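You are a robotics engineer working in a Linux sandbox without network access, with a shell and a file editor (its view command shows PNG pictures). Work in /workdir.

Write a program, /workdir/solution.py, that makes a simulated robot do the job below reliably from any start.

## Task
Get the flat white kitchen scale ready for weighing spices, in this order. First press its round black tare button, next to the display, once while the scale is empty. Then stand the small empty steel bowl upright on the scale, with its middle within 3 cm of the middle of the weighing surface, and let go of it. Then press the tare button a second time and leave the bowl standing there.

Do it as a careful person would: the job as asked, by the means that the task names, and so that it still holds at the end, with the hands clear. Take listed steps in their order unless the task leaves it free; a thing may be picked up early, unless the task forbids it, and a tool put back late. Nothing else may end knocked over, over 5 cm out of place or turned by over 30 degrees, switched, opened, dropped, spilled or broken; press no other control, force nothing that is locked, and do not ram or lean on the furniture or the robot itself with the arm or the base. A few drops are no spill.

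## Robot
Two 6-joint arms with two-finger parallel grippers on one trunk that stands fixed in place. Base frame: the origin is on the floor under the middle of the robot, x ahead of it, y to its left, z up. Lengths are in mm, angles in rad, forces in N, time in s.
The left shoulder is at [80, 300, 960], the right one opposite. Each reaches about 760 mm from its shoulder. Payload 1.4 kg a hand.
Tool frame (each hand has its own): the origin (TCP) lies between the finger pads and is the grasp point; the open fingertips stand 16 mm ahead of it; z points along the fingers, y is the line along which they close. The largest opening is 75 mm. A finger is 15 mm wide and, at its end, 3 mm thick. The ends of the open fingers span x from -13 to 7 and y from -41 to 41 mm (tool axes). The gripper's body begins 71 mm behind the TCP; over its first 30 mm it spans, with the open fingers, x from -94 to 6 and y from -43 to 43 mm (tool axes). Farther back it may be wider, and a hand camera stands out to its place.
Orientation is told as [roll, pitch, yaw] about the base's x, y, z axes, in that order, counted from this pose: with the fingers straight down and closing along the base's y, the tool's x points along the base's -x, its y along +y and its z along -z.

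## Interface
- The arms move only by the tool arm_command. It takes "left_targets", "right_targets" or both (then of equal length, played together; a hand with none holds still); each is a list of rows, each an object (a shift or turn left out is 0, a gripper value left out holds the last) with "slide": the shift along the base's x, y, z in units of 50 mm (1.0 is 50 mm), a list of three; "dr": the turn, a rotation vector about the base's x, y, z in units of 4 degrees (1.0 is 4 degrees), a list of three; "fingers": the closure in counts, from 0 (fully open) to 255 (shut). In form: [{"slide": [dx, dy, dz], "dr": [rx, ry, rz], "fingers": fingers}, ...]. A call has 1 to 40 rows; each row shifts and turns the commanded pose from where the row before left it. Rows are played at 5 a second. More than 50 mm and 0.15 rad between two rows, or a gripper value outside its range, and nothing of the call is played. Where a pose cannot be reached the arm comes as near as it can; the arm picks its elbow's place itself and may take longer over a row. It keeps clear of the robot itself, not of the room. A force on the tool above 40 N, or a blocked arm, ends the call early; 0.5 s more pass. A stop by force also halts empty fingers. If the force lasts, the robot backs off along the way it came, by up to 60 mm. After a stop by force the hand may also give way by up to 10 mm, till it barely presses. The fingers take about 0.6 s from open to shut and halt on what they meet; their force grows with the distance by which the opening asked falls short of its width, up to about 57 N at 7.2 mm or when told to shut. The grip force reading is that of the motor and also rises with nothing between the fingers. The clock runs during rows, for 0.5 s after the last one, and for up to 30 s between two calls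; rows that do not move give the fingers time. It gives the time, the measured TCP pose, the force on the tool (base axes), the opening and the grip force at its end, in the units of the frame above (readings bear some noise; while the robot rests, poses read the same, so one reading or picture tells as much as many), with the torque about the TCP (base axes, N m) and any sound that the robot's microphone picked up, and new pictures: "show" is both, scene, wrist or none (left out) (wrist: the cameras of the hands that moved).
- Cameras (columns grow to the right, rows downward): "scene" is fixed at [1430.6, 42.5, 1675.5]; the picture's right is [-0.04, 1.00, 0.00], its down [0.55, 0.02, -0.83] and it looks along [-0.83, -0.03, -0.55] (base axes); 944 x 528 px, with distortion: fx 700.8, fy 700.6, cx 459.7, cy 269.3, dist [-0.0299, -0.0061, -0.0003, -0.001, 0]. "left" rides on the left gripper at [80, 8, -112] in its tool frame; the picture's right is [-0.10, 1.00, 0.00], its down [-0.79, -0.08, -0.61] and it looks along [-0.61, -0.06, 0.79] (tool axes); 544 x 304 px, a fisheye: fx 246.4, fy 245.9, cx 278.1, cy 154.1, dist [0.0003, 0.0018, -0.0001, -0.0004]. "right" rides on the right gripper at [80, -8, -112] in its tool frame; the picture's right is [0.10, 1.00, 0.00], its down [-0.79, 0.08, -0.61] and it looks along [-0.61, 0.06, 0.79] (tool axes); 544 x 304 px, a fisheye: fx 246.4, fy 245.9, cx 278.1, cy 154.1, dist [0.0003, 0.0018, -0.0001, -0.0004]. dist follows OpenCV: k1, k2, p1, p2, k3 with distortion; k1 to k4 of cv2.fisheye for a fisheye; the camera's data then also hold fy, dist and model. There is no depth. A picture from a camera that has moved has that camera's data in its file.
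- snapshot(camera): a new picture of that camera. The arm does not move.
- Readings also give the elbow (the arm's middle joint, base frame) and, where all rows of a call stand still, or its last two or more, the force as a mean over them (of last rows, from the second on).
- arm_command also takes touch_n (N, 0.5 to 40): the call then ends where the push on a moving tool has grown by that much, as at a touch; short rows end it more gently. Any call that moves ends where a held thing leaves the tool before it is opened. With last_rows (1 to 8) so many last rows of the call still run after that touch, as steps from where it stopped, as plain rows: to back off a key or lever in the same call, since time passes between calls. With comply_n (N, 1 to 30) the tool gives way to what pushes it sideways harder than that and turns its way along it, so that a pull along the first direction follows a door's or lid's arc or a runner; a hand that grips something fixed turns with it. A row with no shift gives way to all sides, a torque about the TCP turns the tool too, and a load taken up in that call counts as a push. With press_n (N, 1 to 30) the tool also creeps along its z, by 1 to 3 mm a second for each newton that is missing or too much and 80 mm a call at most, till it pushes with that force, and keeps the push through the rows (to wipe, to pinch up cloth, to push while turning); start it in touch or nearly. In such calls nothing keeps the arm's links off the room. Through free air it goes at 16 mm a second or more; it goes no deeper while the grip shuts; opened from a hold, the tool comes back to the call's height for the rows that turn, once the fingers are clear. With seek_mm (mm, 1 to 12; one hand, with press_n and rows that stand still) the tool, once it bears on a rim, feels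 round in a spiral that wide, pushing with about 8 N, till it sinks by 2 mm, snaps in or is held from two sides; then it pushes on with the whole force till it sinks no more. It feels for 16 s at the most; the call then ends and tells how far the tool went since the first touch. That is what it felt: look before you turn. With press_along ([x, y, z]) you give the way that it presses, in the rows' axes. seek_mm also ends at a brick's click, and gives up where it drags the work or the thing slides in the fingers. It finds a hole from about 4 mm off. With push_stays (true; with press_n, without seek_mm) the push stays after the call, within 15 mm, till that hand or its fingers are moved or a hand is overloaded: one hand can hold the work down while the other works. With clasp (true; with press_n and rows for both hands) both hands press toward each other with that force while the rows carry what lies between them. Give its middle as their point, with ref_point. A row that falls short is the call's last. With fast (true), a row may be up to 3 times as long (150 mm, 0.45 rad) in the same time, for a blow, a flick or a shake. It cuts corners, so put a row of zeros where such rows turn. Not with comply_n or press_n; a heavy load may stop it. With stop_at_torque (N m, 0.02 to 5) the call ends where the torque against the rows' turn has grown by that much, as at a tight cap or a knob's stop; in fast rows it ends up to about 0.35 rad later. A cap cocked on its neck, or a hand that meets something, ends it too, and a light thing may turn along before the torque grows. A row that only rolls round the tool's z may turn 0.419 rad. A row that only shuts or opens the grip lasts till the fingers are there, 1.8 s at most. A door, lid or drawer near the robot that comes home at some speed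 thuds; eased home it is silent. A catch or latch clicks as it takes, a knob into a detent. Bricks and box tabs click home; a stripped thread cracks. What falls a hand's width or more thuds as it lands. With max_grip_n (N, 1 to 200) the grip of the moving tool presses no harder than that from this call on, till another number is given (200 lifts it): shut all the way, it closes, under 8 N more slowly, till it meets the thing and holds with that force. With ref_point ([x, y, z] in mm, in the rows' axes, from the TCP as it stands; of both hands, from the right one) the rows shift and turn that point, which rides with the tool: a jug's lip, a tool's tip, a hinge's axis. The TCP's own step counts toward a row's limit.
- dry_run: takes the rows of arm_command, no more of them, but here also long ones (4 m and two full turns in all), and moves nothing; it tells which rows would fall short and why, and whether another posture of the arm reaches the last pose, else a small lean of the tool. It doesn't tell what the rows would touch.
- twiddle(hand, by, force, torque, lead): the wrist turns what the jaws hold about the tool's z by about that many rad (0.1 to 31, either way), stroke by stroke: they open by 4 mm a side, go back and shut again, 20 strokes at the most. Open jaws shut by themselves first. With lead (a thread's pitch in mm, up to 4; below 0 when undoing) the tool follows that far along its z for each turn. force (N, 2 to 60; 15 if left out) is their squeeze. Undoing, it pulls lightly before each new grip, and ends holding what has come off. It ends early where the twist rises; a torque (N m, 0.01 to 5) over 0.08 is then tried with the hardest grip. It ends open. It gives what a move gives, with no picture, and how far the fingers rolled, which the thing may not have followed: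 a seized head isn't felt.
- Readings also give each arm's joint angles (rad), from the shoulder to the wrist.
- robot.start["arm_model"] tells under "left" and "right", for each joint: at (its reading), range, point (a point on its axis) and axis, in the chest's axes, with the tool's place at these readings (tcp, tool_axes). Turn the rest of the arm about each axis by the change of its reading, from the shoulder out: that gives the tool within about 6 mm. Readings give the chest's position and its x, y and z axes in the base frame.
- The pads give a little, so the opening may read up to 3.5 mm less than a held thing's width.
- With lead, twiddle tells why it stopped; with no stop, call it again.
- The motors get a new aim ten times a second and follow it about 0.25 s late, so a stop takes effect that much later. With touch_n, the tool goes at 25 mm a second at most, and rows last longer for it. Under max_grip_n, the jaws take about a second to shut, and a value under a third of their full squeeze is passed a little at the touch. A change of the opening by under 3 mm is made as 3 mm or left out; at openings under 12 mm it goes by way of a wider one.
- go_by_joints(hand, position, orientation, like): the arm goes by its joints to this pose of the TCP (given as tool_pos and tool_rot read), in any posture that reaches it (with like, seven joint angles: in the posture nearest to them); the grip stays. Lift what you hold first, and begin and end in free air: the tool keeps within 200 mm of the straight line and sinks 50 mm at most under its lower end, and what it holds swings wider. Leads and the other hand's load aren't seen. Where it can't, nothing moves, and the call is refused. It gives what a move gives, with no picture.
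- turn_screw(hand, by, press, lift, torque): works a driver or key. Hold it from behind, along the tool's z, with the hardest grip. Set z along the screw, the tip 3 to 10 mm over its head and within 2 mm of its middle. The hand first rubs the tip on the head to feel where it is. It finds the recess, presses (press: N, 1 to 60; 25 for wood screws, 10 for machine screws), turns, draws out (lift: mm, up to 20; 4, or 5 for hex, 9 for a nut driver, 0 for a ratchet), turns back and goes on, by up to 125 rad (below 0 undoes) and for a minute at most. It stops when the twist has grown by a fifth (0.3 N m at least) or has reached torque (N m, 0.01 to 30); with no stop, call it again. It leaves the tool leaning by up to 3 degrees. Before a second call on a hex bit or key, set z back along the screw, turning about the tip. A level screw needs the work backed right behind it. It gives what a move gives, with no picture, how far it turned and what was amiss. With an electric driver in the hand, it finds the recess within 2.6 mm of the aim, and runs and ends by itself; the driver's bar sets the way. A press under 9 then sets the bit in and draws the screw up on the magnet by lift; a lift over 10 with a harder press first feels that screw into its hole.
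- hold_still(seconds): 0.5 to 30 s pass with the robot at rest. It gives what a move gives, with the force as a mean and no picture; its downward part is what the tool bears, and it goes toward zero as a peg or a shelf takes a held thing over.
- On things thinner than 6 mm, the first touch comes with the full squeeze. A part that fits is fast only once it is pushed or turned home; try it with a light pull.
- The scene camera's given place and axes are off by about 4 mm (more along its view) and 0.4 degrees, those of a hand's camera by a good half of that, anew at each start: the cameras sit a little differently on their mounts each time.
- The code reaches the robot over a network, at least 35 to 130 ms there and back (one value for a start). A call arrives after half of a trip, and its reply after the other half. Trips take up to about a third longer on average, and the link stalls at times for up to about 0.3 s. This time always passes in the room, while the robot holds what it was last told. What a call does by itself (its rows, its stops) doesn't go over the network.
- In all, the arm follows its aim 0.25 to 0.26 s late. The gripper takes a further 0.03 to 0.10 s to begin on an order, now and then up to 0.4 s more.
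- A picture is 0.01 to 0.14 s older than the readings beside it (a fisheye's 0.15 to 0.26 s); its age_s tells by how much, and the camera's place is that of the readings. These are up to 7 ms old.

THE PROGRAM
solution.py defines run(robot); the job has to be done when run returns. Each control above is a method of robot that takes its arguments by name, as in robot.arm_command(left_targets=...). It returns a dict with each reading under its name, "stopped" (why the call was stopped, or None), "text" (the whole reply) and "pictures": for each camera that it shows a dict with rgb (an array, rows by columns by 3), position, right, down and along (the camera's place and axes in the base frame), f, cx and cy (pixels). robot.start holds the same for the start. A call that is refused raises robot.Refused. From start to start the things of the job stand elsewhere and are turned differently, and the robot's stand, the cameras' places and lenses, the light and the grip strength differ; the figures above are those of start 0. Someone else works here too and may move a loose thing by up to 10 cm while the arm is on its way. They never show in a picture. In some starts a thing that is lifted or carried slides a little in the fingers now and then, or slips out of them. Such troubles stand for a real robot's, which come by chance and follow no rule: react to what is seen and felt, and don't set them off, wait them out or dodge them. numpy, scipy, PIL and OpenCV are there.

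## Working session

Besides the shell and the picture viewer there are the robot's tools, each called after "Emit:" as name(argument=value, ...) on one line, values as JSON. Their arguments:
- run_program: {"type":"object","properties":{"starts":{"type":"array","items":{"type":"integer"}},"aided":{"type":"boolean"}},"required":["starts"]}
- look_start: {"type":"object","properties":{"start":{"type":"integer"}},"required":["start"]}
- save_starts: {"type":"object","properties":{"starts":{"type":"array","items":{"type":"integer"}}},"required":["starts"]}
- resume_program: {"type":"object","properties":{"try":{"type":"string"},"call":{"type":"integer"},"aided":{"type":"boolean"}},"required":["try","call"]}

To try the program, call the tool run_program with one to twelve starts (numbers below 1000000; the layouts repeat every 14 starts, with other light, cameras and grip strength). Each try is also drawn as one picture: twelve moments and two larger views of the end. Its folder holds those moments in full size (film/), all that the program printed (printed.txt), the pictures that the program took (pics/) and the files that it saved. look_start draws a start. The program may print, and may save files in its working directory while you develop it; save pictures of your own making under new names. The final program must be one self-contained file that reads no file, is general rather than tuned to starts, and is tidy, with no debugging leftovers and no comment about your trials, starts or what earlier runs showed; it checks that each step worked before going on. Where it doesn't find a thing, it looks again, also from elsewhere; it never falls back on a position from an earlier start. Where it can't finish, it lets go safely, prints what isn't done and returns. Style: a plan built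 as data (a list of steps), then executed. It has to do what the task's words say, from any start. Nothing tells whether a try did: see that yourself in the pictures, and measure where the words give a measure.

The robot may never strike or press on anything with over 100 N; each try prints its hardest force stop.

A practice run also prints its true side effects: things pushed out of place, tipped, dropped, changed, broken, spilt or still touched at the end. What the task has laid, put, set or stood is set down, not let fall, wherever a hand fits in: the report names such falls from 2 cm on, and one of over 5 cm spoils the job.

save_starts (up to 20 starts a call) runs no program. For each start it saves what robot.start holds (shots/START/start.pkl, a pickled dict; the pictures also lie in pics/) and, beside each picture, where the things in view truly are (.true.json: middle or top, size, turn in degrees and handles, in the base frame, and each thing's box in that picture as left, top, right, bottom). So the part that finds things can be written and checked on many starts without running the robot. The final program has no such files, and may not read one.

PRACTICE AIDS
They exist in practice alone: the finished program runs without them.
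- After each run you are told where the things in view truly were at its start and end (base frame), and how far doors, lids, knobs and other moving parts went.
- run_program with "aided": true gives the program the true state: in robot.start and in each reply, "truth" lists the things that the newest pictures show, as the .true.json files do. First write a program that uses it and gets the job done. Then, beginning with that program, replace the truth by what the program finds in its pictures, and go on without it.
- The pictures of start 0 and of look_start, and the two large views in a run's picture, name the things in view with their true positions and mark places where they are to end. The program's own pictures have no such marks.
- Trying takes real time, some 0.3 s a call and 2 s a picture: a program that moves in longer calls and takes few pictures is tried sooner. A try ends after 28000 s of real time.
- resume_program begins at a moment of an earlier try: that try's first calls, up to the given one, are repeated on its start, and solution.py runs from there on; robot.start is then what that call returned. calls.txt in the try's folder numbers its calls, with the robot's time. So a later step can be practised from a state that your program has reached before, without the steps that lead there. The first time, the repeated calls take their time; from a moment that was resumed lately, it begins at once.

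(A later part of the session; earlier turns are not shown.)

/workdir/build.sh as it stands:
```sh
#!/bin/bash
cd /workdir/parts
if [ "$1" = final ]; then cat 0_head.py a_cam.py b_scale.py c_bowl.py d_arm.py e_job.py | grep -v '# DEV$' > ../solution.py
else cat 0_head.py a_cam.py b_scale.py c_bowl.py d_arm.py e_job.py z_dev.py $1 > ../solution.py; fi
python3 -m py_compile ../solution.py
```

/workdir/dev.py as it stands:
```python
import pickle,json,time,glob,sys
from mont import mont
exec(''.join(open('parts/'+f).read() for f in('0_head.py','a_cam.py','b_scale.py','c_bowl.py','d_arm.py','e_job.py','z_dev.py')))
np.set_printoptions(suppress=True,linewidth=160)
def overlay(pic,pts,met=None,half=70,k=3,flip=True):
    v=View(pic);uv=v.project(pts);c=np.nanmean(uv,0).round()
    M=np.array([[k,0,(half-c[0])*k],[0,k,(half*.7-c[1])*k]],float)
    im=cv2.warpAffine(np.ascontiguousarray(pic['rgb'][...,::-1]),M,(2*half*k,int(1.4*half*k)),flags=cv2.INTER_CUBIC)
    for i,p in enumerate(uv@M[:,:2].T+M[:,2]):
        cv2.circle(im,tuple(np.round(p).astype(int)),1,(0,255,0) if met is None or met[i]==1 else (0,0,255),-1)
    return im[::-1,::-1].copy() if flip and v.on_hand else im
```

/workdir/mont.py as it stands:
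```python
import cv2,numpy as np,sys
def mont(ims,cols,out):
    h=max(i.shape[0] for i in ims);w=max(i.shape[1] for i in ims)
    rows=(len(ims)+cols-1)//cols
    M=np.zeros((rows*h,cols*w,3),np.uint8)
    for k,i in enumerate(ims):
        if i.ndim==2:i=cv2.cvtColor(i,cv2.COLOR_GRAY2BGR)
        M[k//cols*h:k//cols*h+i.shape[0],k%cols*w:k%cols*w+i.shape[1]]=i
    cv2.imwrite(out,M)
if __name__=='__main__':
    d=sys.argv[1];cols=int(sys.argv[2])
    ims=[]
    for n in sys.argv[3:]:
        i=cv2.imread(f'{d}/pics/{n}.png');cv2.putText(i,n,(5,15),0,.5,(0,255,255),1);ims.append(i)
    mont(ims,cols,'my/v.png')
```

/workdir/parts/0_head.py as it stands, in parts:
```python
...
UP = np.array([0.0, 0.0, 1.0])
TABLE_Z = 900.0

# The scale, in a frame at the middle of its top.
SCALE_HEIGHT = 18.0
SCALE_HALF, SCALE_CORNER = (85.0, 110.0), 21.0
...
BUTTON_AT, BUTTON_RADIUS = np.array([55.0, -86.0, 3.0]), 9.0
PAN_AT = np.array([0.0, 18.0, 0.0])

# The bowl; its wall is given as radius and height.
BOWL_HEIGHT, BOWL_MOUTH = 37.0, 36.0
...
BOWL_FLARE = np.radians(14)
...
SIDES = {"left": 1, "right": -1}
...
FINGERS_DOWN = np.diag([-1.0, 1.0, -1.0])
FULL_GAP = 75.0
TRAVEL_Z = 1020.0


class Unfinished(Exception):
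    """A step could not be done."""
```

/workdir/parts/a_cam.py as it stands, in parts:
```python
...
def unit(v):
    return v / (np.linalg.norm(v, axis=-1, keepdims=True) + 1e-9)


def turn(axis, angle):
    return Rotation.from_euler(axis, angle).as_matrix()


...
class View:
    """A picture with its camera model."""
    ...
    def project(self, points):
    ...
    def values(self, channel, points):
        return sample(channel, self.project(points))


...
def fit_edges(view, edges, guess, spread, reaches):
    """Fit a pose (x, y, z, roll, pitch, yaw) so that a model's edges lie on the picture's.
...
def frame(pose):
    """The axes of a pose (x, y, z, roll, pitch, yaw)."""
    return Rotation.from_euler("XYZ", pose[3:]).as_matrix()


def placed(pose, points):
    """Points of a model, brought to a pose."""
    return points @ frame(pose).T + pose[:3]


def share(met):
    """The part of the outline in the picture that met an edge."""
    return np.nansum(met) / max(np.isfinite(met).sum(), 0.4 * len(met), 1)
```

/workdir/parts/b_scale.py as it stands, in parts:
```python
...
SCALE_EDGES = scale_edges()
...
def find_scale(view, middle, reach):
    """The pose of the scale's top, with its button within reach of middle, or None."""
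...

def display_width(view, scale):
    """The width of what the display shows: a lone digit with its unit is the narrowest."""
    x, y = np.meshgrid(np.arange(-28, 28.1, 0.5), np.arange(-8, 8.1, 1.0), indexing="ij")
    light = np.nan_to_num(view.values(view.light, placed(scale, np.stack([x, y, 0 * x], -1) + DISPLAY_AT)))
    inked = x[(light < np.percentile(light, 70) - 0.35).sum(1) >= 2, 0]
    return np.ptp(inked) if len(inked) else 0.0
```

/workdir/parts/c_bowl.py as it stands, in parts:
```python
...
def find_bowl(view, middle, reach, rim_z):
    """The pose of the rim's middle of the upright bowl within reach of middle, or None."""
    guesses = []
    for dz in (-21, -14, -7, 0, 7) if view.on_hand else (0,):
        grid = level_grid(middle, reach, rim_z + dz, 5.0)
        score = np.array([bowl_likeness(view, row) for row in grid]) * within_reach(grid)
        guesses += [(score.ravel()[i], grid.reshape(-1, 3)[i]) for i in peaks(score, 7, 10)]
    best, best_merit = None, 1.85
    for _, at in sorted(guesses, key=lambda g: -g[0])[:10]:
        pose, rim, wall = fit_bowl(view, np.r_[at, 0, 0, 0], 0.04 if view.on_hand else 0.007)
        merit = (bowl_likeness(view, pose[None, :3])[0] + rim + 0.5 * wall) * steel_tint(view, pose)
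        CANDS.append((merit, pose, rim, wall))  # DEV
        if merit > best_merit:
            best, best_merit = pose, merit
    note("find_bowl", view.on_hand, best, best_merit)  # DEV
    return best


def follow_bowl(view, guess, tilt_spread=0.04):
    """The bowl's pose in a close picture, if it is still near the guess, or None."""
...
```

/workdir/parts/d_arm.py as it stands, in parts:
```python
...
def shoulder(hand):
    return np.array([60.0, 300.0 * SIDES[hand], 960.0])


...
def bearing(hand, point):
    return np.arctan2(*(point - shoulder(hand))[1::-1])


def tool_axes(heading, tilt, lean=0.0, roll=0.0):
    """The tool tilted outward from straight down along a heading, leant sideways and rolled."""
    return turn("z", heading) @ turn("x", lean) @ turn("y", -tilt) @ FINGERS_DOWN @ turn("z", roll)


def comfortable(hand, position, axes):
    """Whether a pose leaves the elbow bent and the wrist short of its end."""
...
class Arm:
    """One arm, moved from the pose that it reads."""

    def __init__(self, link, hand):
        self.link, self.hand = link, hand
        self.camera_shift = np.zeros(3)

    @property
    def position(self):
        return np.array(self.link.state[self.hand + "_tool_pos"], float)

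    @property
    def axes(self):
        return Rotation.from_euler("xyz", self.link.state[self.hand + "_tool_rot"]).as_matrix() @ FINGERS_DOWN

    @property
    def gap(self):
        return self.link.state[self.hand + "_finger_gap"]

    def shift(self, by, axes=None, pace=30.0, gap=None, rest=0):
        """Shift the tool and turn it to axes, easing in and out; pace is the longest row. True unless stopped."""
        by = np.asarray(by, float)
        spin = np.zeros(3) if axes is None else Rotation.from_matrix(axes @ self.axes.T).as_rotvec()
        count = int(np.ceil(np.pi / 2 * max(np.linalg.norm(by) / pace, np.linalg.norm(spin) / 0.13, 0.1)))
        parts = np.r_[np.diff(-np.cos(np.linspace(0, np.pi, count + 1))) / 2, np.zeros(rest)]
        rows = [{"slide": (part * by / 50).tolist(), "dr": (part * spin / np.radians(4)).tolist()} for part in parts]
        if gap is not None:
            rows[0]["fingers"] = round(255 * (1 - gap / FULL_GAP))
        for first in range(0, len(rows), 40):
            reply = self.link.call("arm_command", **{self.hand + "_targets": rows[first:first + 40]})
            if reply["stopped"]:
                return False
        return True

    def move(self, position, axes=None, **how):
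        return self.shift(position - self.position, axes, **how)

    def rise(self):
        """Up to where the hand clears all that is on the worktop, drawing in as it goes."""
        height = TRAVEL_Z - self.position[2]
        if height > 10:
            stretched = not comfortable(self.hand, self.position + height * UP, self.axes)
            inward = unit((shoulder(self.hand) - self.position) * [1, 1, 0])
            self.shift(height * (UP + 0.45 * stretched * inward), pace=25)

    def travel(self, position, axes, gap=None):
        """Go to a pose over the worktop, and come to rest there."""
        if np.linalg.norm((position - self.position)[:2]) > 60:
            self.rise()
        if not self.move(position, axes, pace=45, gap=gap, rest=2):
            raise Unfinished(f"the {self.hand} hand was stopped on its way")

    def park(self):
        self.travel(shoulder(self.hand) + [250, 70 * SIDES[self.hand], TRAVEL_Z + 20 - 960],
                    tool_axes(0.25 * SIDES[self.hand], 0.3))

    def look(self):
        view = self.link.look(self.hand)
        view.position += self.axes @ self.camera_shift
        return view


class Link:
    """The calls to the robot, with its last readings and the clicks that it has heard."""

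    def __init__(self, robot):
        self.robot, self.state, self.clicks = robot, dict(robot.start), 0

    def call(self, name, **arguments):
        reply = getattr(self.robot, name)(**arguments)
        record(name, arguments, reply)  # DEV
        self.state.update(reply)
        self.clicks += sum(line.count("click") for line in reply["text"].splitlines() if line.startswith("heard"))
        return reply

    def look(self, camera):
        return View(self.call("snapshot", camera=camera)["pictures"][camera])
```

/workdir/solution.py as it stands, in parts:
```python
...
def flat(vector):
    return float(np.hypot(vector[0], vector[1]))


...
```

View /workdir/my/v.png

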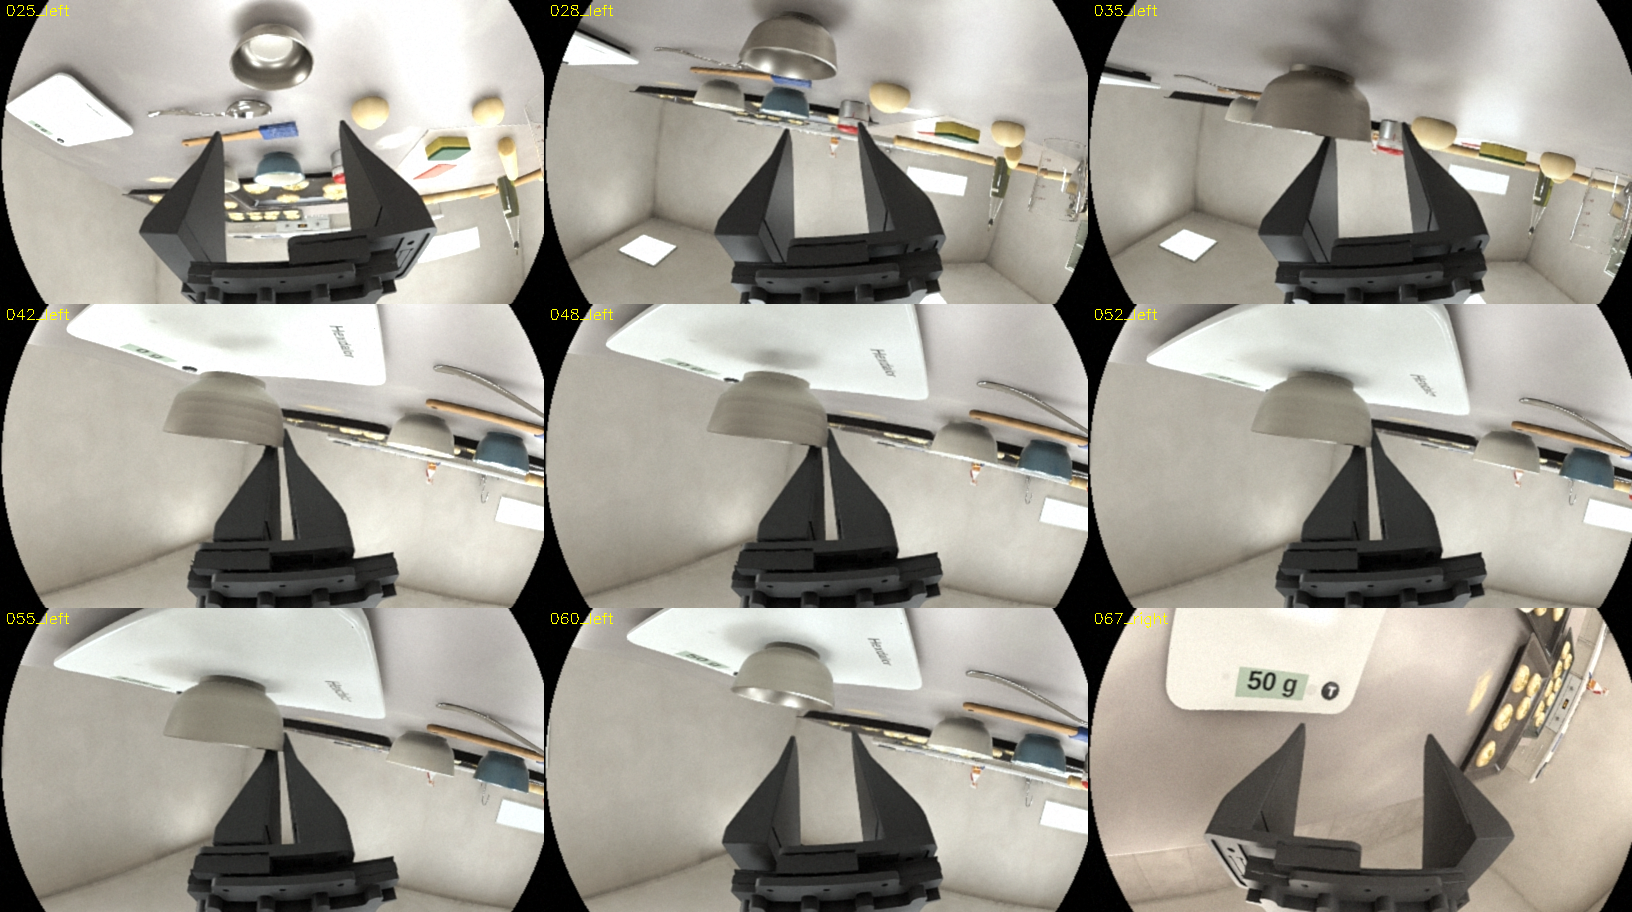

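```bash
cd /workdir; cp parts/e_job.py my/e_job_draft.py
python3 - <<'EOF'
import re
p='parts/d_arm.py'
s=open(p).read()
s=s.replace('''        self.link, self.hand = link, hand
        self.camera_shift = np.zeros(3)
''','''        self.link, self.hand = link, hand
        self.gripping = False
''')
s=s.replace('''    def shift(self, by, axes=None''','''    @property
    def holding(self):
        return self.gripping and self.gap > 1.5

    def shift(self, by, axes=None''')
i=s.index('    def travel(self'); j=s.index('class Link')
s=s[:i]+'''    def travel(self, position, axes, gap=None):
        """Go to a pose over the worktop, and come to rest there."""
        for _ in range(2):
            if flat(position - self.position) > 60 or self.position[2] < TRAVEL_Z - 40:
                self.rise()
            if self.move(position, axes, pace=45, gap=gap, rest=2):
                return
        raise Unfinished(f"the {self.hand} hand was stopped on its way")

    def park(self):
        position = shoulder(self.hand) + [250, 70 * SIDES[self.hand], 80]
        if np.linalg.norm(position - self.position) > 40:
            self.travel(position, tool_axes(0.25 * SIDES[self.hand], 0.3))

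    def descend(self, axes, aim, gap):
        """Step down to the place that aim() sees anew each time. The way still left, or None if it is lost."""
        for _ in range(8):
            way = aim()
            if way is None or (way[2] > -4 and flat(way) < 3.5):
                return way
            drop = max(-way[2], 0) * (0.55 if way[2] < -20 else 1)
            if not self.shift([way[0], way[1], -drop], axes, pace=12, gap=gap, rest=2):
                return None
        return way if np.linalg.norm(way) < 8 else None

    def grip(self):
        self.shift(np.zeros(3), gap=0, rest=2)
        self.gripping = True

    def set_down(self, height):
        """Lower what is held, from about this height, until the hand sinks no more."""
        heights = [self.position[2]]
        while self.holding and 4 * len(heights) < height + 70:
            self.shift(-4 * UP)
            heights.append(self.position[2])
            if len(heights) > 5 and heights[-4] - heights[-1] < 2.5:
                break

    def release(self):
        """Open, and draw the fingers up and back."""
        self.shift(np.zeros(3), gap=36, rest=1)
        self.gripping = False
        self.shift(30 * UP, pace=10)
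        self.shift(35 * UP - 25 * unit(self.axes[:, 2] * [1, 1, 0]), pace=14)

    def look(self):
        return self.link.look(self.hand)


'''+s[j:]
open(p,'w').write(s)

p='parts/a_cam.py'
s=open(p).read()
s=s.replace('''def turn(axis''','''def flat(v):
    """The level length of a vector."""
    return float(np.hypot(v[0], v[1]))


def turn(axis''')
open(p,'w').write(s)

p='parts/b_scale.py'
s=open(p).read()
s=s.replace('''def display_width''','''def follow_scale(view, guess):
    """The pose of the scale's top in a picture from just above it, if it is near the guess, or None."""
    spread = np.array([20, 20, 12, 0.06, 0.06, 0.06])
    marks = SCALE_EDGES[2] > 0
    fits = [fit_edges(view, SCALE_EDGES, guess + np.r_[shift, 0, 0, 0], spread, (24, 16, 10, 7, 4, 3, 2))
            for shift in np.vstack([np.zeros(3), np.diag([18, 18, 10]), np.diag([-18, -18, -10])])]
    pose, met = max(fits, key=lambda fit: share(fit[1][~marks]) + 0.5 * share(fit[1][marks]))
    note("follow_scale", pose[:3], pose[:3] - guess[:3], np.degrees(pose[3:]), 100 * np.array([share(met[~marks]), share(met[marks])]))  # DEV
    return pose if share(met[~marks]) > 0.6 else None


def display_width''')
open(p,'w').write(s)

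p='parts/c_bowl.py'
s=open(p).read()
s=s.replace("for dz in (-21, -14, -7, 0, 7) if","for dz in np.arange(-21, 22, 7) if")
open(p,'w').write(s)
EOF
cat > parts/e_job.py <<'EOF'
# ---------------------------------------------------------------- poses of the hands

def least_tilt(hand, pose_for, lowest, highest):
    """The smallest tilt within these degrees at which pose_for(tilt) is comfortable, else the largest."""
    tilts = np.radians(np.arange(lowest, highest + 1))
    return next((tilt for tilt in tilts if comfortable(hand, *pose_for(tilt))), tilts[-1])


def viewing_pose(hand, point):
    """A pose from which the hand's camera looks steeply down on a point, clear of the fingers."""
    heading = bearing(hand, point)

    def pose_for(tilt):
        axes = tool_axes(heading, tilt)
        eye = point + turn("z", heading) @ np.array([-np.tan(tilt + 0.35), 0, 1]) * (215 - 150 * tilt)
        return eye - axes @ CAMERA_AT, axes

    return pose_for(least_tilt(hand, pose_for, 15, 52))


def pressing_pose(hand, scale):
    """The tool's axes for the button, with its body away from the pan, and its lowest point in tool axes."""
    button = placed(scale, BUTTON_AT)
    side = np.sign(np.cross(button - shoulder(hand), placed(scale, PAN_AT) - button)[2]) or 1
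    tip = np.array([0, -3 * side, 16])

    def pose_for(tilt):
        axes = tool_axes(bearing(hand, button), tilt, roll=side * np.pi / 2)
        return button + 45 * UP - axes @ tip, axes

    return pose_for(least_tilt(hand, pose_for, 25, 50))[1], tip


def grip_pose(hand, rim, tilt):
    """The tool's pose that pinches the bowl's wall on the hand's own side, leant along its flare."""
    side = SIDES[hand]
    heading = bearing(hand, rim) + side * 0.2
    return rim + turn("z", heading) @ [-5, 33.5 * side, -7], tool_axes(heading, tilt, lean=-side * BOWL_FLARE)


def grip_tilt(hand, places):
    """One tilt at which the hand can hold the bowl with its rim at each of these places."""
    return max(least_tilt(hand, lambda tilt: grip_pose(hand, rim + 10 * UP, tilt), 35, 54) for rim in places)


def handiest(places):
    """The hand with the shortest reach to these places."""
    return min(SIDES, key=lambda hand: max(flat(place - shoulder(hand)) for place in places))


# ---------------------------------------------------------------- the job

class Job:
    """The steps of the job, with where the scale's top and the bowl's rim were last seen."""

    def __init__(self, robot):
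        self.link = Link(robot)
        self.arms = {hand: Arm(self.link, hand) for hand in SIDES}
        self.scale = self.bowl = None

    @property
    def button(self):
        return placed(self.scale, BUTTON_AT)

    @property
    def goal(self):
        """Where the middle of the bowl's rim belongs."""
        return placed(self.scale, PAN_AT + BOWL_HEIGHT * UP)

    def note_scale(self, pose):
        self.scale = np.array([pose[0], pose[1], TABLE_Z + SCALE_HEIGHT, 0, 0, pose[5]])

    def note_bowl(self, rim):
        on_scale = self.scale is not None and np.all(np.abs((rim - self.scale[:3]) @ frame(self.scale))[:2] < SCALE_HALF)
        self.bowl = np.array([rim[0], rim[1], TABLE_Z + BOWL_HEIGHT + SCALE_HEIGHT * on_scale])

    def clear_hands(self):
        for arm in self.arms.values():
            arm.park()

    def use(self, hand):
        """That arm, with the other one out of its way."""
        for other in SIDES.keys() - {hand}:
            self.arms[other].park()
        return self.arms[hand]

    def overview(self):
        self.clear_hands()
        return self.link.look("scene")

    def close_up(self, hand, place):
        arm = self.use(hand)
        arm.travel(*viewing_pose(hand, place), gap=FULL_GAP)
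        return arm.look()

    def locate_scale(self):
        """Find the scale in the overview, else from close by all over the worktop."""
        scale = find_scale(self.overview(), WORKTOP_MIDDLE, 550)
        for place in SEARCH_PLACES:
            if scale is None:
                scale = find_scale(self.close_up(handiest([place]), place), place, 200)
        if scale is None:
            raise Unfinished("the scale was not found")
        self.note_scale(scale)

    def bowl_places(self):
        """Where to look for the bowl: where it was last, where the overview shows it, and all over the worktop."""
        if self.bowl is not None:
            yield self.bowl
        for _ in range(2):
            bowl = find_bowl(self.overview(), WORKTOP_MIDDLE, 550, TABLE_Z + BOWL_HEIGHT)
            if bowl is not None:
                self.note_bowl(bowl[:3])
                yield self.bowl
            yield from SEARCH_PLACES

    def locate_bowl(self):
        """The arm that is to carry the bowl, and the bowl's pose as that arm's camera sees it."""
        for place in self.bowl_places():
            for _ in range(3):
                hand = handiest([place, self.goal])
                bowl = find_bowl(self.close_up(hand, place), place, 170, place[2])
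                if bowl is None:
                    break
                self.note_bowl(bowl[:3])
                if flat(self.bowl - place) < 45:
                    return self.arms[hand], bowl
                place = self.bowl
        raise Unfinished("the bowl was not found standing upright")

    def bowl_offset(self):
        """How far the bowl stands from the middle of the pan; infinite if it is not seen upright on the scale."""
        for look in (self.overview, lambda: self.close_up(handiest([self.goal]), self.goal)):
            view = look()
            scale = find_scale(view, self.button, 150)
            if scale is not None:
                self.note_scale(scale)
                goal = placed(scale, PAN_AT + BOWL_HEIGHT * UP)
                bowl = find_bowl(view, goal, 70, goal[2])
                if bowl is not None:
                    self.note_bowl(bowl[:3])
                    note("offset", bowl[:3] - goal)  # DEV
                    return flat((bowl[:3] - goal) @ frame(scale))
        return np.inf

    def go_over_button(self):
        """Bring a hand over the button. Its arm, axes and tip, and whether the display shows a load."""
        for _ in range(3):
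            arm = self.use(handiest([self.button]))
            axes, tip = pressing_pose(arm.hand, self.scale)
            arm.travel(self.button + 85 * UP - 24 * unit(axes[:, 2] * [1, 1, 0]) - axes @ tip, axes, gap=0)
            view = arm.look()
            scale = find_scale(view, self.button, 90)
            if scale is not None:
                note("display", display_width(view, scale))  # DEV
                return arm, axes, tip, display_width(view, scale) > ZERO_WIDTH
            self.locate_scale()
        raise Unfinished("the tare button was not found")

    def push_button(self, arm, axes, tip, aside):
        """Steer the tip to the button, push till it clicks, and draw back. Whether it clicked."""
        clicks = self.link.clicks
        aside = turn("z", bearing(arm.hand, self.button)) @ [*aside, 0]

        def aim():
            scale = find_scale(arm.look(), self.button, 90) if self.link.clicks == clicks else None
            if scale is not None:
                note("aim", placed(scale, BUTTON_AT) + aside - arm.position - arm.axes @ tip)  # DEV
                return placed(scale, BUTTON_AT) + aside + 14 * UP - arm.position - arm.axes @ tip

        way, depth = arm.descend(axes, aim, gap=0), 0
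        if way is not None:
            arm.shift(way - 16 * UP, pace=4)
            while self.link.clicks == clicks and depth < 28:
                arm.shift(-4 * UP)
                depth += 4
            note("depth", depth, self.link.clicks - clicks)  # DEV
            arm.shift(-4 * UP)
        arm.shift((depth + 70) * UP, pace=20, rest=2)
        return self.link.clicks > clicks

    def press_tare(self, loaded):
        """Press the button once, with the bowl on the scale or not, and see that the display is at zero."""
        arm, axes, tip, shows_load = self.go_over_button()
        if shows_load != loaded:
            if loaded:
                self.keep_bowl_centred()
            elif self.bowl_offset() < np.inf:
                raise Unfinished("the scale is not empty")
            arm, axes, tip, _ = self.go_over_button()
        for aside in PRESS_AIMS:
            if self.push_button(arm, axes, tip, aside):
                break
            arm, axes, tip, _ = self.go_over_button()
        else:
            raise Unfinished("the tare button did not click")
        view = arm.look()
        scale = find_scale(view, self.button, 90)
        note("display after", scale is not None and display_width(view, scale), self.link.clicks)  # DEV
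        if scale is not None and display_width(view, scale) > ZERO_WIDTH:
            print("The tare button clicked, but the display was not read as zero.")

    def pick_up(self, arm, bowl, tilt):
        """Pinch the bowl's wall. The middle of its rim in tool axes, or None if it is not in the fingers."""
        rim = bowl[:3].copy()

        def aim():
            seen = follow_bowl(arm.look(), np.r_[rim, 0, 0, 0])
            if seen is not None:
                rim[:] = seen[:3]
                return grip_pose(arm.hand, rim, tilt)[0] - arm.position

        position, axes = grip_pose(arm.hand, rim, tilt)
        arm.move(position + 65 * UP - 25 * unit(axes[:, 2] * [1, 1, 0]), axes, pace=20, gap=42, rest=2)
        if arm.descend(axes, aim, gap=42) is not None:
            arm.grip()
            if arm.holding:
                return (rim - arm.position) @ arm.axes
            arm.release()
        return None

    def carry(self, arm, held):
        """Lift the bowl just clear of the scale and bring it over the pan. Its height over that, or None if lost."""
        start, axes = arm.position + arm.axes @ held, arm.axes
        rest_z = start[2] + self.goal[2] - self.bowl[2]
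        lift = rest_z + CARRY_CLEARANCE - start[2]
        arm.shift((lift + JOINT_SLACK) * UP, pace=10, rest=1)
        slack = max(start[2] + lift + JOINT_SLACK - (arm.position + arm.axes @ held)[2], 0) / 2
        target = self.goal
        for _ in range(12):
            if not arm.holding:
                return None
            rim = arm.position + arm.axes @ held
            if flat(target - rim) < 25:
                held, target = self.sight_pan(arm, held)
                rim = arm.position + arm.axes @ held
                if flat(target - rim) < 7:
                    return rim[2] - rest_z
            leg = (target - rim) * [1, 1, 0] / np.ceil(flat(target - rim) / 120)
            turned = turn("z", bearing(arm.hand, rim + leg) - bearing(arm.hand, start)) @ axes
            rim = np.r_[(rim + leg)[:2], rest_z + CARRY_CLEARANCE - slack]
            arm.move(rim - turned @ held, turned, pace=18, rest=1)
            slack = 0
        return CARRY_CLEARANCE if arm.holding else None

    def sight_pan(self, arm, held):
        """Where the bowl sits in the fingers now, and the pan's middle as the carrying hand sees it."""
        view = arm.look()
        bowl = follow_bowl(view, np.r_[arm.position + arm.axes @ held, 0, 0, 0], 0.15)
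        if bowl is not None:
            held = (bowl[:3] - arm.position) @ arm.axes
        scale = follow_scale(view, self.scale)
        if scale is None:
            scale = find_scale(self.link.look("scene"), self.button, 150)
        if scale is not None:
            self.note_scale(scale)
        return held, self.goal

    def stand_bowl(self):
        """Stand the bowl on the pan, taking it up anew if it is missed, slips or ends off the middle."""
        for _ in range(8):
            arm, bowl = self.locate_bowl()
            held = self.pick_up(arm, bowl, grip_tilt(arm.hand, [self.bowl, self.goal]))
            if held is None:
                continue
            height = self.carry(arm, held)
            if height is not None:
                arm.set_down(height)
            self.note_bowl(arm.position + arm.axes @ held)
            arm.release()
            if height is not None and self.bowl_offset() < CENTRED:
                return
        raise Unfinished("the bowl did not come to stand in the middle of the pan")

    def keep_bowl_centred(self):
        if self.bowl_offset() > CENTRED + 5:
            self.stand_bowl()

    def let_go(self):
        """Set down whatever is still held, and take the hands away."""
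        for arm in self.arms.values():
            if arm.gripping:
                arm.set_down(SCALE_HEIGHT + CARRY_CLEARANCE)
                arm.release()
        self.clear_hands()


PLAN = [
    ("find the scale", Job.locate_scale, {}),
    ("press tare with the scale empty", Job.press_tare, {"loaded": False}),
    ("stand the bowl in the middle of the pan", Job.stand_bowl, {}),
    ("press tare with the bowl on the scale", Job.press_tare, {"loaded": True}),
    ("see that the bowl still stands there", Job.keep_bowl_centred, {}),
    ("take the hands away", Job.clear_hands, {}),
]


def run(robot):
    job = Job(robot)
    for number, (name, step, arguments) in enumerate(PLAN):
        note("STEP", name)  # DEV
        try:
            step(job, **arguments)
        except (Unfinished, robot.Refused) as trouble:
            print(f"Stopped: {trouble}. Not done: {'; '.join(left[0] for left in PLAN[number:])}.")
            try:
                job.let_go()
            except (Unfinished, robot.Refused) as trouble:
                print(f"The hands may not be clear: {trouble}.")
            return
    print("Done: the bowl stands on the tared scale.")
EOF
python3 - <<'EOF'
p='/workdir/parts/0_head.py'
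s=open(p).read()
s=s.replace('''TABLE_Z = 900.0
''','''TABLE_Z = 900.0
WORKTOP_MIDDLE = np.array([550.0, 0.0, TABLE_Z])
SEARCH_PLACES = [np.array([x, y, TABLE_Z + 40]) for y in (150, 370, -150, -370) for x in (450, 620)]
''')
s=s.replace('''PAN_AT = np.array([0.0, 18.0, 0.0])
''','''PAN_AT = np.array([0.0, 18.0, 0.0])
ZERO_WIDTH = 35.0  # a reading of zero is narrower than this on the display
''')
s=s.replace('''FULL_GAP = 75.0
TRAVEL_Z = 1020.0
''','''CAMERA_AT = np.array([80.0, 0.0, -112.0])
FULL_GAP = 75.0
JOINT_SLACK = 18.0  # what friction takes from a move that turns back

# The job.
TRAVEL_Z = 1020.0
CARRY_CLEARANCE = 16.0
CENTRED = 18.0
PRESS_AIMS = [(-2, 0), (-2, 0), (-7, 0), (3, 0), (-2, 6), (-2, -6)]  # ahead and left of the button's middle
''')
open(p,'w').write(s)
EOF
cat > parts/z_dev.py <<'EOF'


import pickle
LOG = []; CANDS = []; LINES = []
np.set_printoptions(suppress=True, precision=1, linewidth=200)
def say(*a): LINES.append(' '.join(str(x) for x in a))
def note(*a):
    say('  ', *[round(float(x), 2) if isinstance(x, (float, np.floating)) else x for x in a]); LOG.append(('note', a, None))
def record(name, args, reply):
    LOG.append((name, args, reply))
    extra = [l[:160] for l in reply['text'].split('\n') if not l.startswith(('left_', 'right_', 'chest', 'clock', 'left joints allow', 'right joints allow', 'truth', 'taken'))]
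    n = len([l for l in LOG if l[0] != 'note']) - 1
    if name == 'arm_command':
        h = 'left' if 'left_targets' in args else 'right'
        d = np.sum([r['slide'] for r in args[h + '_targets']], 0) * 50
        say(n, reply['clock'], h[0], d, '->', reply[h + '_tool_pos'], 'gap', reply[h + '_finger_gap'], reply['stopped'] or '', extra or '')
    else:
        t = [th for th in reply.get('truth', []) if th['name'] == 'small steel bowl']
        say(n, 'look', args.get('camera'), *(['truth', t[0]['centre'], t[0]['tilt']] if t else []), extra or '')
_run = run
def run(robot):
    LOG.append(('start', None, robot.start))
    try:
        _run(robot)
    finally:
        pickle.dump(LOG, open('log.pkl', 'wb'))
        open('dev.txt', 'w').write('\n'.join(LINES) + '\n')
EOF
./build.sh; wc -l solution.py
```

```text
865 solution.py
```

Emit:
run_program(starts=[1,2], aided=true)

```text
start 1: the program ran to its end; ended at 100 s after 77 calls; force stops 0; side effects: none; picture: runs/009_start1/film.png
truly, at the start (base frame, mm): kitchen scale tare button middle [655.0, -76.0, 919.0], slid to -0.0 (shut 0.0, open 2.0); small steel bowl middle [470.0, 318.0, 918.0], turned -125.0 degrees; kitchen scale pan top [600.0, 28.0, 918.0], turned 0.0 degrees; spoon middle [665.0, 250.0, 909.0], turned 86.0 degrees; kitchen scale middle [600.0, 10.0, 909.0], turned 0.0 degrees; small dough ball middle [698.0, 479.0, 914.0]; pastry brush middle [755.0, 270.0, 906.0], turned 94.0 degrees
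truly, at the end (base frame, mm): kitchen scale tare button middle [655.0, -76.0, 919.0], slid to -0.0 (shut 0.0, open 2.0); small steel bowl middle [600.0, 18.0, 936.0], turned -152.0 degrees; kitchen scale pan top [600.0, 28.0, 918.0], turned 0.0 degrees; spoon middle [665.0, 250.0, 909.0], turned 86.0 degrees; small dough ball middle [698.0, 479.0, 914.0]
truly, parts that move: kitchen scale tare button slides from 0 (shut) to 2 (open) mm: -0 at the start, -0 to 2 on the way, -0 at the end; dial turns from 0 (shut) to 355 (open) degrees: 0 at the start, 0 to 0 on the way, 0 at the end
Done: the bowl stands on the tared scale.

start 2: the program ran to its end; ended at 97 s after 70 calls; force stops 0; side effects: none; picture: runs/009_start2/film.png
truly, at the start (base frame, mm): kitchen scale tare button middle [655.0, -126.0, 919.0], slid to -0.0 (shut 0.0, open 2.0); small steel bowl middle [495.0, 159.0, 918.0], turned 126.0 degrees; kitchen scale pan top [600.0, -22.0, 918.0], turned 0.0 degrees; spoon middle [665.0, 200.0, 909.0], turned 86.0 degrees; kitchen scale middle [600.0, -40.0, 909.0], turned 0.0 degrees; small dough ball middle [698.0, 429.0, 914.0]
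truly, at the end (base frame, mm): kitchen scale tare button middle [655.0, -126.0, 919.0], slid to -0.0 (shut 0.0, open 2.0); small steel bowl middle [607.0, -27.0, 936.0], turned 110.0 degrees; kitchen scale pan top [600.0, -22.0, 918.0], turned 0.0 degrees; spoon middle [665.0, 200.0, 909.0], turned 86.0 degrees; small dough ball middle [698.0, 429.0, 914.0]
truly, parts that move: kitchen scale tare button slides from 0 (shut) to 2 (open) mm: -0 at the start, -0 to 1.8 on the way, -0 at the end; dial turns from 0 (shut) to 355 (open) degrees: 0 at the start, 0 to 0 on the way, 0 at the end
Done: the bowl stands on the tared scale.
```

```bash
cd /workdir; cut -c1-170 runs/009_start1/dev.txt
```

```text
   STEP find the scale
1 2.6 l [-60.8   0.5 135.2] -> [245.5, 297.8, 1017.0] gap 75.1  
2 4.5 l [64.5 72.2 23. ] -> [305.8, 368.9, 1040.5] gap 75.1  
3 7.1 r [-61.    0.1 135.6] -> [243.8, -301.8, 1017.1] gap 75.1  
4 9.1 r [ 66.2 -68.2  22.9] -> [307.0, -368.8, 1041.6] gap 75.1  
5 look scene truth [470.0, 318.0, 918.0] 0 
   find_scale False [595.8   8.8 916.5  -0.   -0.   -0.1] 1.65
   STEP press tare with the scale empty
6 13.4 r [313.8 280.3 -21.4] -> [621.8, -90.2, 1024.5] gap 0.0  
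7 look right truth [470.0, 318.0, 918.0] 0 
   find_scale True [599.1  10.3 912.8  -0.3   0.5   0.7] 1.9
   display 29.0
8 look right truth [470.0, 318.0, 918.0] 0 
   find_scale True [599.1  10.3 912.9  -0.3   0.5   0.7] 1.9
   aim [ 23.9  11.8 -94.5]
9 16.2 r [ 23.9  11.8 -44.3] -> [649.7, -78.6, 983.0] gap 0.0  
10 look right truth [470.0, 318.0, 918.0] 0 
   find_scale True [598.6  10.6 913.1   0.1  -0.1   1. ] 1.9
   aim [ -3.9   0.8 -52.7]
11 18.0 r [ -3.9   0.8 -21.3] -> [646.7, -78.1, 946.5] gap 0.0  
12 look right truth [470.0, 318.0, 918.0] 0 
   find_scale True [599.3  10.7 914.1  -0.2   0.1   0.8] 1.92
   aim [ -0.2   0.2 -14.8]
13 20.1 r [ -0.2   0.2 -16.8] -> [645.9, -77.9, 934.2] gap 0.0  ['heard: click']
   depth 0 1
14 20.9 r [ 0.  0. -4.] -> [647.2, -77.3, 934.1] gap 0.0  
15 23.1 r [ 0.  0. 70.] -> [645.0, -77.6, 1011.9] gap 0.0  
16 look right truth [470.0, 318.0, 918.0] 0 
   find_scale True [598.6  10.1 912.5  -0.2   0.2   0.9] 1.92
   display after 29.0 1
   STEP stand the bowl in the middle of the pan
17 27.5 r [-335.  -292.4   28.1] -> [311.6, -367.0, 1033.3] gap 0.0  
18 look scene truth [470.0, 318.0, 918.0] 0 
   find_bowl False [466.  315.9 937.1  -0.   -0.   -0. ] 2.85
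19 30.6 l [142.8 -54.3 -15.5] -> [449.9, 317.5, 1030.1] gap 75.1  
20 look left truth [470.0, 318.0, 918.0] 0 
   find_bowl True [468.6 316.5 930.2   0.    0.   -0. ] 2.53
21 33.9 l [-19.1  31.6 -41.9] -> [432.0, 348.8, 984.3] gap 42.1  
22 look left truth [470.0, 318.0, 918.0] 0 
   follow_bowl [474.5 317.7 928.4] [ 5.9  1.2 -1.8] [0.6 2.6] [72.9 94.1]
23 36.2 l [ 29.6   0.2 -34.6] -> [461.6, 349.2, 953.3] gap 42.1  
24 look left truth [470.0, 318.0, 918.0] 0 
   follow_bowl [476.8 316.7 928.7] [ 2.4 -1.   0.3] [0.3 2.6] [75.  94.4]
25 38.0 l [  2.4  -1.2 -17.4] -> [464.6, 347.6, 938.2] gap 42.1  
26 look left truth [470.0, 318.0, 918.0] 0 
   follow_bowl [476.2 316.8 929.3] [-0.6  0.1  0.6] [-0.   2.7] [79.2 97.2]
27 39.7 l [ -1.2   0.5 -15.9] -> [464.3, 347.9, 921.4] gap 42.1  
28 look left truth [470.0, 318.0, 918.0] 0 
   follow_bowl [476.3 317.3 929.4] [0.1 0.5 0.1] [-0.1  1.9] [54.2 97.5]
29 41.2 l [0. 0. 0.] -> [464.3, 347.9, 921.4] gap 5.4  
30 43.8 l [ 0.  0. 52.] -> [461.4, 347.9, 961.1] gap 5.4  
31 46.5 l [ 47.8 -94.9 -11.9] -> [505.6, 253.7, 956.1] gap 5.1  
32 49.3 l [ 48.  -96.8  -0.7] -> [557.5, 159.9, 954.8] gap 5.1  
33 52.1 l [  42.9 -100.5    0.6] -> [601.1, 56.9, 959.9] gap 5.1  
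34 look left truth [592.0, 24.0, 956.0] 1 
   follow_bowl [599.   22.3 966.8] [ 2.6 -2.1 -1.1] [ 1.2 -1.2] [41.7 95. ]
   follow_scale [600.9   9.6 914.6] [ 5.1  0.8 -3.4] [ 2.1  1.  -0. ] [36.7 13.6]
35 look scene truth [592.0, 24.0, 956.0] 1 
   find_scale False [595.8   8.9 916.4  -0.   -0.1  -0.1] 1.55
36 53.4 l [ 0.  0. -4.] -> [601.3, 57.0, 959.5] gap 5.1  
37 54.2 l [ 0.  0. -4.] -> [601.2, 59.1, 953.0] gap 5.1  
38 55.0 l [ 0.  0. -4.] -> [602.1, 57.3, 952.4] gap 5.1  
39 56.0 l [ 0.  0. -4.] -> [601.8, 57.2, 947.1] gap 5.1  
40 56.7 l [ 0.  0. -4.] -> [602.4, 56.5, 942.0] gap 4.9  
41 57.5 l [ 0.  0. -4.] -> [605.6, 54.9, 941.8] gap 4.9  
42 58.3 l [ 0.  0. -4.] -> [607.1, 54.4, 941.3] gap 4.9  
43 59.0 l [ 0.  0. -4.] -> [608.1, 53.2, 941.2] gap 4.9  
44 60.2 l [0. 0. 0.] -> [605.5, 54.8, 935.2] gap 35.9  
45 61.8 l [ 0.  0. 30.] -> [602.6, 55.8, 960.7] gap 35.9  
46 63.4 l [-20.9  13.7  35. ] -> [582.6, 67.7, 985.2] gap 35.9  
47 64.5 l [-14.3   6.4  34.8] -> [567.2, 73.0, 1016.3] gap 35.9  
48 68.3 l [-257.2  297.    23.7] -> [313.9, 372.5, 1049.2] gap 35.9  
49 look scene truth [600.0, 18.0, 936.0] 0 
   find_scale False [595.8   8.6 916.6   0.   -0.1  -0. ] 1.56
   find_bowl False [595.9  17.8 953.7   0.   -0.   -0. ] 2.38
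   offset [ 0.1 -8.7  0.1]
   STEP press tare with the bowl on the scale
50 72.6 r [310.9 278.7 -12.4] -> [618.9, -91.0, 1025.0] gap 0.0  
51 look right truth [600.0, 18.0, 936.0] 0 
   find_scale True [598.9  10.2 912.2  -0.4   0.    0.8] 1.84
   display 41.0
52 look right truth [600.0, 18.0, 936.0] 0 
   find_scale True [598.9  10.1 913.4   0.3   0.    0.8] 1.74
   aim [ 26.9  12.4 -94.9]
53 75.4 r [ 26.9  12.4 -44.5] -> [645.1, -78.8, 981.3] gap 0.0  
54 look right truth [600.0, 18.0, 936.0] 0 
   find_scale True [599.2  10.6 913.3  -0.1   0.2   0.8] 1.9
   aim [  0.9   0.7 -50.8]
55 77.2 r [  0.9   0.7 -20.3] -> [647.9, -77.5, 958.3] gap 0.0  
56 look right truth [600.0, 18.0, 936.0] 0 
   find_scale True [599.   10.9 913.   -0.2  -0.1   0.9] 1.92
   aim [ -1.8  -0.2 -27.6]
57 78.8 r [ -1.8  -0.2 -13.6] -> [647.1, -77.7, 939.8] gap 0.0  
58 look right truth [600.0, 18.0, 936.0] 0 
   find_scale True None 0
59 81.2 r [ 0.  0. 70.] -> [645.7, -77.5, 1017.1] gap 0.0  
60 82.4 r [-24.8 -11.2   3.1] -> [621.3, -86.7, 1007.1] gap 0.0  
61 look right truth [600.0, 18.0, 936.0] 0 
   find_scale True [599.7   8.2 913.6  -0.1   0.3   0.6] 1.87
   display 41.0
62 look right truth [600.0, 18.0, 936.0] 0 
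   find_scale True [599.9   8.4 913.9  -0.    0.1   0.7] 1.85
   aim [ 25.7   6.3 -75.9]
63 84.9 r [ 25.7   6.3 -34. ] -> [645.4, -80.4, 985.9] gap 0.0  
64 look right truth [600.0, 18.0, 936.0] 0 
   find_scale True [600.8   7.6 913.8   0.2   0.4   0.4] 1.89
   aim [  1.3  -1.1 -55.7]
65 86.9 r [  1.3  -1.1 -23. ] -> [646.9, -80.3, 969.0] gap 0.0  
66 look right truth [600.0, 18.0, 936.0] 0 
   find_scale True [600.6   8.  913.1  -0.2   0.2   0.6] 1.94
   aim [  0.1  -0.7 -38.7]
67 88.5 r [  0.1  -0.7 -13.6] -> [648.0, -82.6, 951.0] gap 0.0  
68 look right truth [600.0, 18.0, 936.0] 0 
   find_scale True [600.8   8.3 914.    0.2   0.2   0.6] 1.79
   aim [ -0.5   1.9 -20.3]
69 89.8 r [-0.5  1.9 -6.3] -> [647.4, -82.3, 941.8] gap 0.0  
70 look right truth [600.0, 18.0, 936.0] 0 
   find_scale True [600.8   8.3 913.5  -0.1   0.1   0.6] 1.7
   aim [  0.1   1.7 -11. ]
71 91.8 r [  0.1   1.7 -13. ] -> [650.6, -80.7, 932.3] gap 0.0  ['heard: click']
   depth 0 1
72 92.5 r [ 0.  0. -4.] -> [651.3, -78.8, 931.5] gap 0.0  
73 94.7 r [ 0.  0. 70.] -> [647.9, -80.3, 996.8] gap 0.0  
74 look right truth [600.0, 18.0, 936.0] 0 
   find_scale True [599.6   9.4 913.8   0.3   0.4   0.6] 1.88
   display after 29.5 2
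   STEP see that the bowl still stands there
75 95.9 r [-9.8 -3.7 23.2] -> [639.3, -83.2, 1001.6] gap 0.0  
76 100.1 r [-329.3 -286.8   38.4] -> [312.0, -370.2, 1054.3] gap 0.0  
77 look scene truth [600.0, 18.0, 936.0] 0 
   find_scale False [595.8   8.8 916.5  -0.   -0.   -0.1] 1.63
   find_bowl False [595.9  17.9 953.6   0.    0.   -0. ] 2.38
   offset [ 0.  -9.   0.1]
   STEP take the hands away
```

```bash
cd /workdir; cut -c1-170 runs/009_start2/dev.txt | sed -n '8,200p' | grep -v find_scale
```

```text
   STEP press tare with the scale empty
6 13.7 r [319.9 233.7 -22.8] -> [627.2, -137.8, 1022.8] gap 0.0  
7 look right truth [495.0, 159.0, 918.0] 0 
   display 29.0
8 look right truth [495.0, 159.0, 918.0] 0 
   aim [  23.5    6.1 -107.1]
9 16.8 r [ 23.5   6.1 -51.2] -> [651.9, -131.0, 977.5] gap 0.0  
10 look right truth [495.0, 159.0, 918.0] 0 
   aim [  1.1   2.4 -60.2]
11 18.9 r [  1.1   2.4 -25.4] -> [655.0, -129.1, 954.1] gap 0.0  
12 look right truth [495.0, 159.0, 918.0] 0 
   aim [ -1.3   1.9 -37. ]
13 20.5 r [ -1.3   1.9 -12.6] -> [653.5, -128.3, 941.4] gap 0.0  
14 look right truth [495.0, 159.0, 918.0] 0 
   aim [  1.    1.8 -24.1]
15 22.1 r [  1.    1.8 -10.1] -> [654.6, -125.3, 930.2] gap 0.0  
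16 look right truth [495.0, 159.0, 918.0] 0 
   aim [  0.6  -0.9 -12.8]
17 24.2 r [  0.6  -0.9 -14.8] -> [657.4, -124.5, 919.6] gap 0.0  
18 25.0 r [ 0.  0. -4.] -> [658.9, -124.6, 919.4] gap 0.0  ['heard: click']
   depth 4 1
19 25.8 r [ 0.  0. -4.] -> [659.4, -124.2, 918.5] gap 0.0  
20 27.9 r [ 0.  0. 74.] -> [653.6, -125.4, 964.3] gap 0.0  
21 look right truth [495.0, 159.0, 918.0] 0 
   display after 29.0 1
   STEP stand the bowl in the middle of the pan
22 29.6 r [-24.   -7.1  55.7] -> [632.8, -131.2, 1019.2] gap 0.0  
23 33.6 r [-322.8 -238.8   20.8] -> [311.7, -370.2, 1050.7] gap 0.0  
24 look scene truth [495.0, 159.0, 918.0] 0 
   find_bowl False [500.4 153.4 936.9  -0.   -0.   -0. ] 2.59
25 38.1 l [ 173.1 -211.2  -20.8] -> [483.3, 161.5, 1026.0] gap 75.0  
26 look left truth [495.0, 159.0, 918.0] 0 
   find_bowl True [504.6 147.8 943.4   0.   -0.   -0. ] 2.29
27 41.7 l [ -2.7  29.2 -24.6] -> [479.8, 188.3, 994.5] gap 42.0  
28 look left truth [495.0, 159.0, 918.0] 0 
   follow_bowl [497.1 155.8 952. ] [-7.5  8.   8.6] [ 0.6 -2.4] [68.8 86.1]
29 43.9 l [ 16.3   1.4 -27.2] -> [495.0, 188.8, 976.3] gap 42.0  
30 look left truth [495.0, 159.0, 918.0] 0 
   follow_bowl [496.8 156.  948.7] [-0.3  0.2 -3.3] [ 1.1 -0.2] [58.3 91.7]
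31 45.6 l [  0.8   1.1 -19. ] -> [497.0, 189.5, 957.9] gap 42.0  
32 look left truth [495.0, 159.0, 918.0] 0 
   follow_bowl [493.6 157.2 950.7] [-3.3  1.1  2. ] [ 0.4 -3.2] [ 75. 100.]
33 47.4 l [ -4.4   1.5 -14.2] -> [492.2, 191.5, 942.7] gap 42.0  
34 look left truth [495.0, 159.0, 918.0] 0 
   follow_bowl [492.6 156.9 950.8] [-0.9 -0.3  0.1] [ 0.7 -3.4] [68.8 97.5]
35 49.1 l [0. 0. 0.] -> [492.2, 191.4, 942.4] gap 4.1  
36 51.7 l [ 0.  0. 52.] -> [490.1, 192.5, 979.2] gap 3.9  
37 54.5 l [ 60.7 -91.  -10.5] -> [552.3, 104.4, 978.9] gap 3.6  
38 57.3 l [ 57.6 -94.1  -2.5] -> [611.0, 10.0, 979.7] gap 3.6  
39 look left truth [608.0, -15.0, 953.0] 8 
   follow_bowl [607.5 -26.4 983.5] [ 3.6 -2.7 -4.6] [-3.4 -6. ] [81.2 70. ]
   follow_scale [600.8 -50.9 936.7] [-2.2 -9.4 18.7] [-1.6 -4.3 -1.1] [77.7 62.1]
40 58.7 l [-5.9 -6.5  1.3] -> [605.0, 3.5, 979.8] gap 3.6  
41 look left truth [601.0, -22.0, 953.0] 8 
   follow_bowl [600.8 -32.6 983.1] [-0.3  0.3 -0.3] [-2.5 -5.3] [81.2 82.5]
   follow_scale [600.4 -51.1 935.1] [-0.4 -0.2 17.1] [-1.6 -4.2 -1. ] [80.  45.5]
42 59.9 l [ 0.  0. -4.] -> [604.1, 3.6, 968.8] gap 3.6  
43 60.8 l [ 0.  0. -4.] -> [605.7, 2.8, 965.7] gap 3.6  
44 61.6 l [ 0.  0. -4.] -> [606.7, 1.7, 966.3] gap 3.6  
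45 62.4 l [ 0.  0. -4.] -> [607.6, 0.7, 966.0] gap 3.6  
46 63.2 l [ 0.  0. -4.] -> [608.0, 0.3, 966.0] gap 3.6  
47 64.4 l [0. 0. 0.] -> [606.6, 0.8, 961.1] gap 35.6  
48 66.0 l [ 0.  0. 30.] -> [604.1, 2.4, 988.9] gap 35.6  
49 67.5 l [-20.6  14.2  35. ] -> [585.0, 14.1, 1017.3] gap 35.6  
50 71.7 l [-275.   355.9   22.7] -> [313.2, 370.2, 1045.8] gap 35.6  
51 look scene truth [607.0, -27.0, 936.0] 0 
   find_bowl False [610.3 -29.  961.4   0.   -0.    0. ] 2.7
   offset [ 7.6 -5.9 -0. ]
   STEP press tare with the bowl on the scale
52 76.0 r [317.7 234.7 -29.4] -> [622.6, -137.0, 1024.1] gap 0.0  
53 look right truth [607.0, -27.0, 936.0] 0 
   display 40.5
54 look right truth [607.0, -27.0, 936.0] 0 
   aim [  27.6    5.1 -108.9]
55 79.0 r [ 27.6   5.1 -52.2] -> [651.2, -132.3, 972.5] gap 0.0  
56 look right truth [607.0, -27.0, 936.0] 0 
   aim [  2.5   4.2 -55.4]
57 81.1 r [  2.5   4.2 -22.8] -> [655.8, -127.8, 953.2] gap 0.0  
58 look right truth [607.0, -27.0, 936.0] 0 
   aim [ -1.6   0.6 -35.6]
59 82.8 r [ -1.6   0.6 -11.9] -> [654.0, -127.3, 939.8] gap 0.0  
60 look right truth [607.0, -27.0, 936.0] 0 
   aim [  0.5   0.9 -22.4]
61 84.4 r [ 0.5  0.9 -8.4] -> [655.3, -126.9, 934.7] gap 0.0  
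62 look right truth [607.0, -27.0, 936.0] 0 
   aim [ -0.5   0.4 -17.1]
63 86.9 r [ -0.5   0.4 -19.1] -> [657.8, -125.8, 919.7] gap 0.0  
64 87.7 r [ 0.  0. -4.] -> [659.0, -125.5, 918.9] gap 0.0  ['heard: click']
   depth 4 1
65 88.6 r [ 0.  0. -4.] -> [660.2, -125.1, 917.5] gap 0.0  
66 90.8 r [ 0.  0. 74.] -> [653.6, -125.9, 961.6] gap 0.0  
67 look right truth [607.0, -27.0, 936.0] 0 
   display after 29.0 2
   STEP see that the bowl still stands there
68 92.7 r [-25.2  -7.4  58.4] -> [630.3, -131.2, 1017.1] gap 0.0  
69 96.4 r [-320.3 -238.8   22.9] -> [312.2, -370.2, 1052.7] gap 0.0  
70 look scene truth [607.0, -27.0, 936.0] 0 
   find_bowl False [610.4 -28.9 961.4   0.   -0.    0. ] 2.61
   offset [ 7.7 -5.8 -0. ]
   STEP take the hands away
```

```bash
cd /workdir; cat > t10.py <<'EOF'
exec(open('dev.py').read())
def load(run):
    L=[l for l in pickle.load(open(f'runs/{run}/log.pkl','rb')) if l[0]!='note']
    return L
def pic(L,n):
    return list(L[n][2]['pictures'].values())[0]
def full(p,pts=None,met=None):
    im=np.ascontiguousarray(p['rgb'][...,::-1]).copy()
    if pts is not None:
        for i,q in enumerate(View(p).project(pts)):
            if np.abs(q).max()<2000: cv2.circle(im,tuple(np.round(q).astype(int)),1,(0,200,0) if met is None or met[i]==1 else (0,0,255),-1)
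    return im
if __name__=='__main__':
    L=load('009_start1')
    ims=[full(pic(L,n)) for n in (56,58,70)]
    pose=np.r_[600.9,9.6,914.6,np.radians([2.1,1,0])]
    p=pic(L,34); pose,met=fit_edges(View(p),SCALE_EDGES,pose,np.array([20,20,12,.06,.06,.06]),(2,))
    ims+=[full(p),full(p,placed(pose,SCALE_EDGES[0][:,0]),met),cv2.resize(full(pic(L,49)),(544,304))]
    mont(ims,3,'my/v.png')
EOF
python3 t10.py
```

```text
(no output)
```

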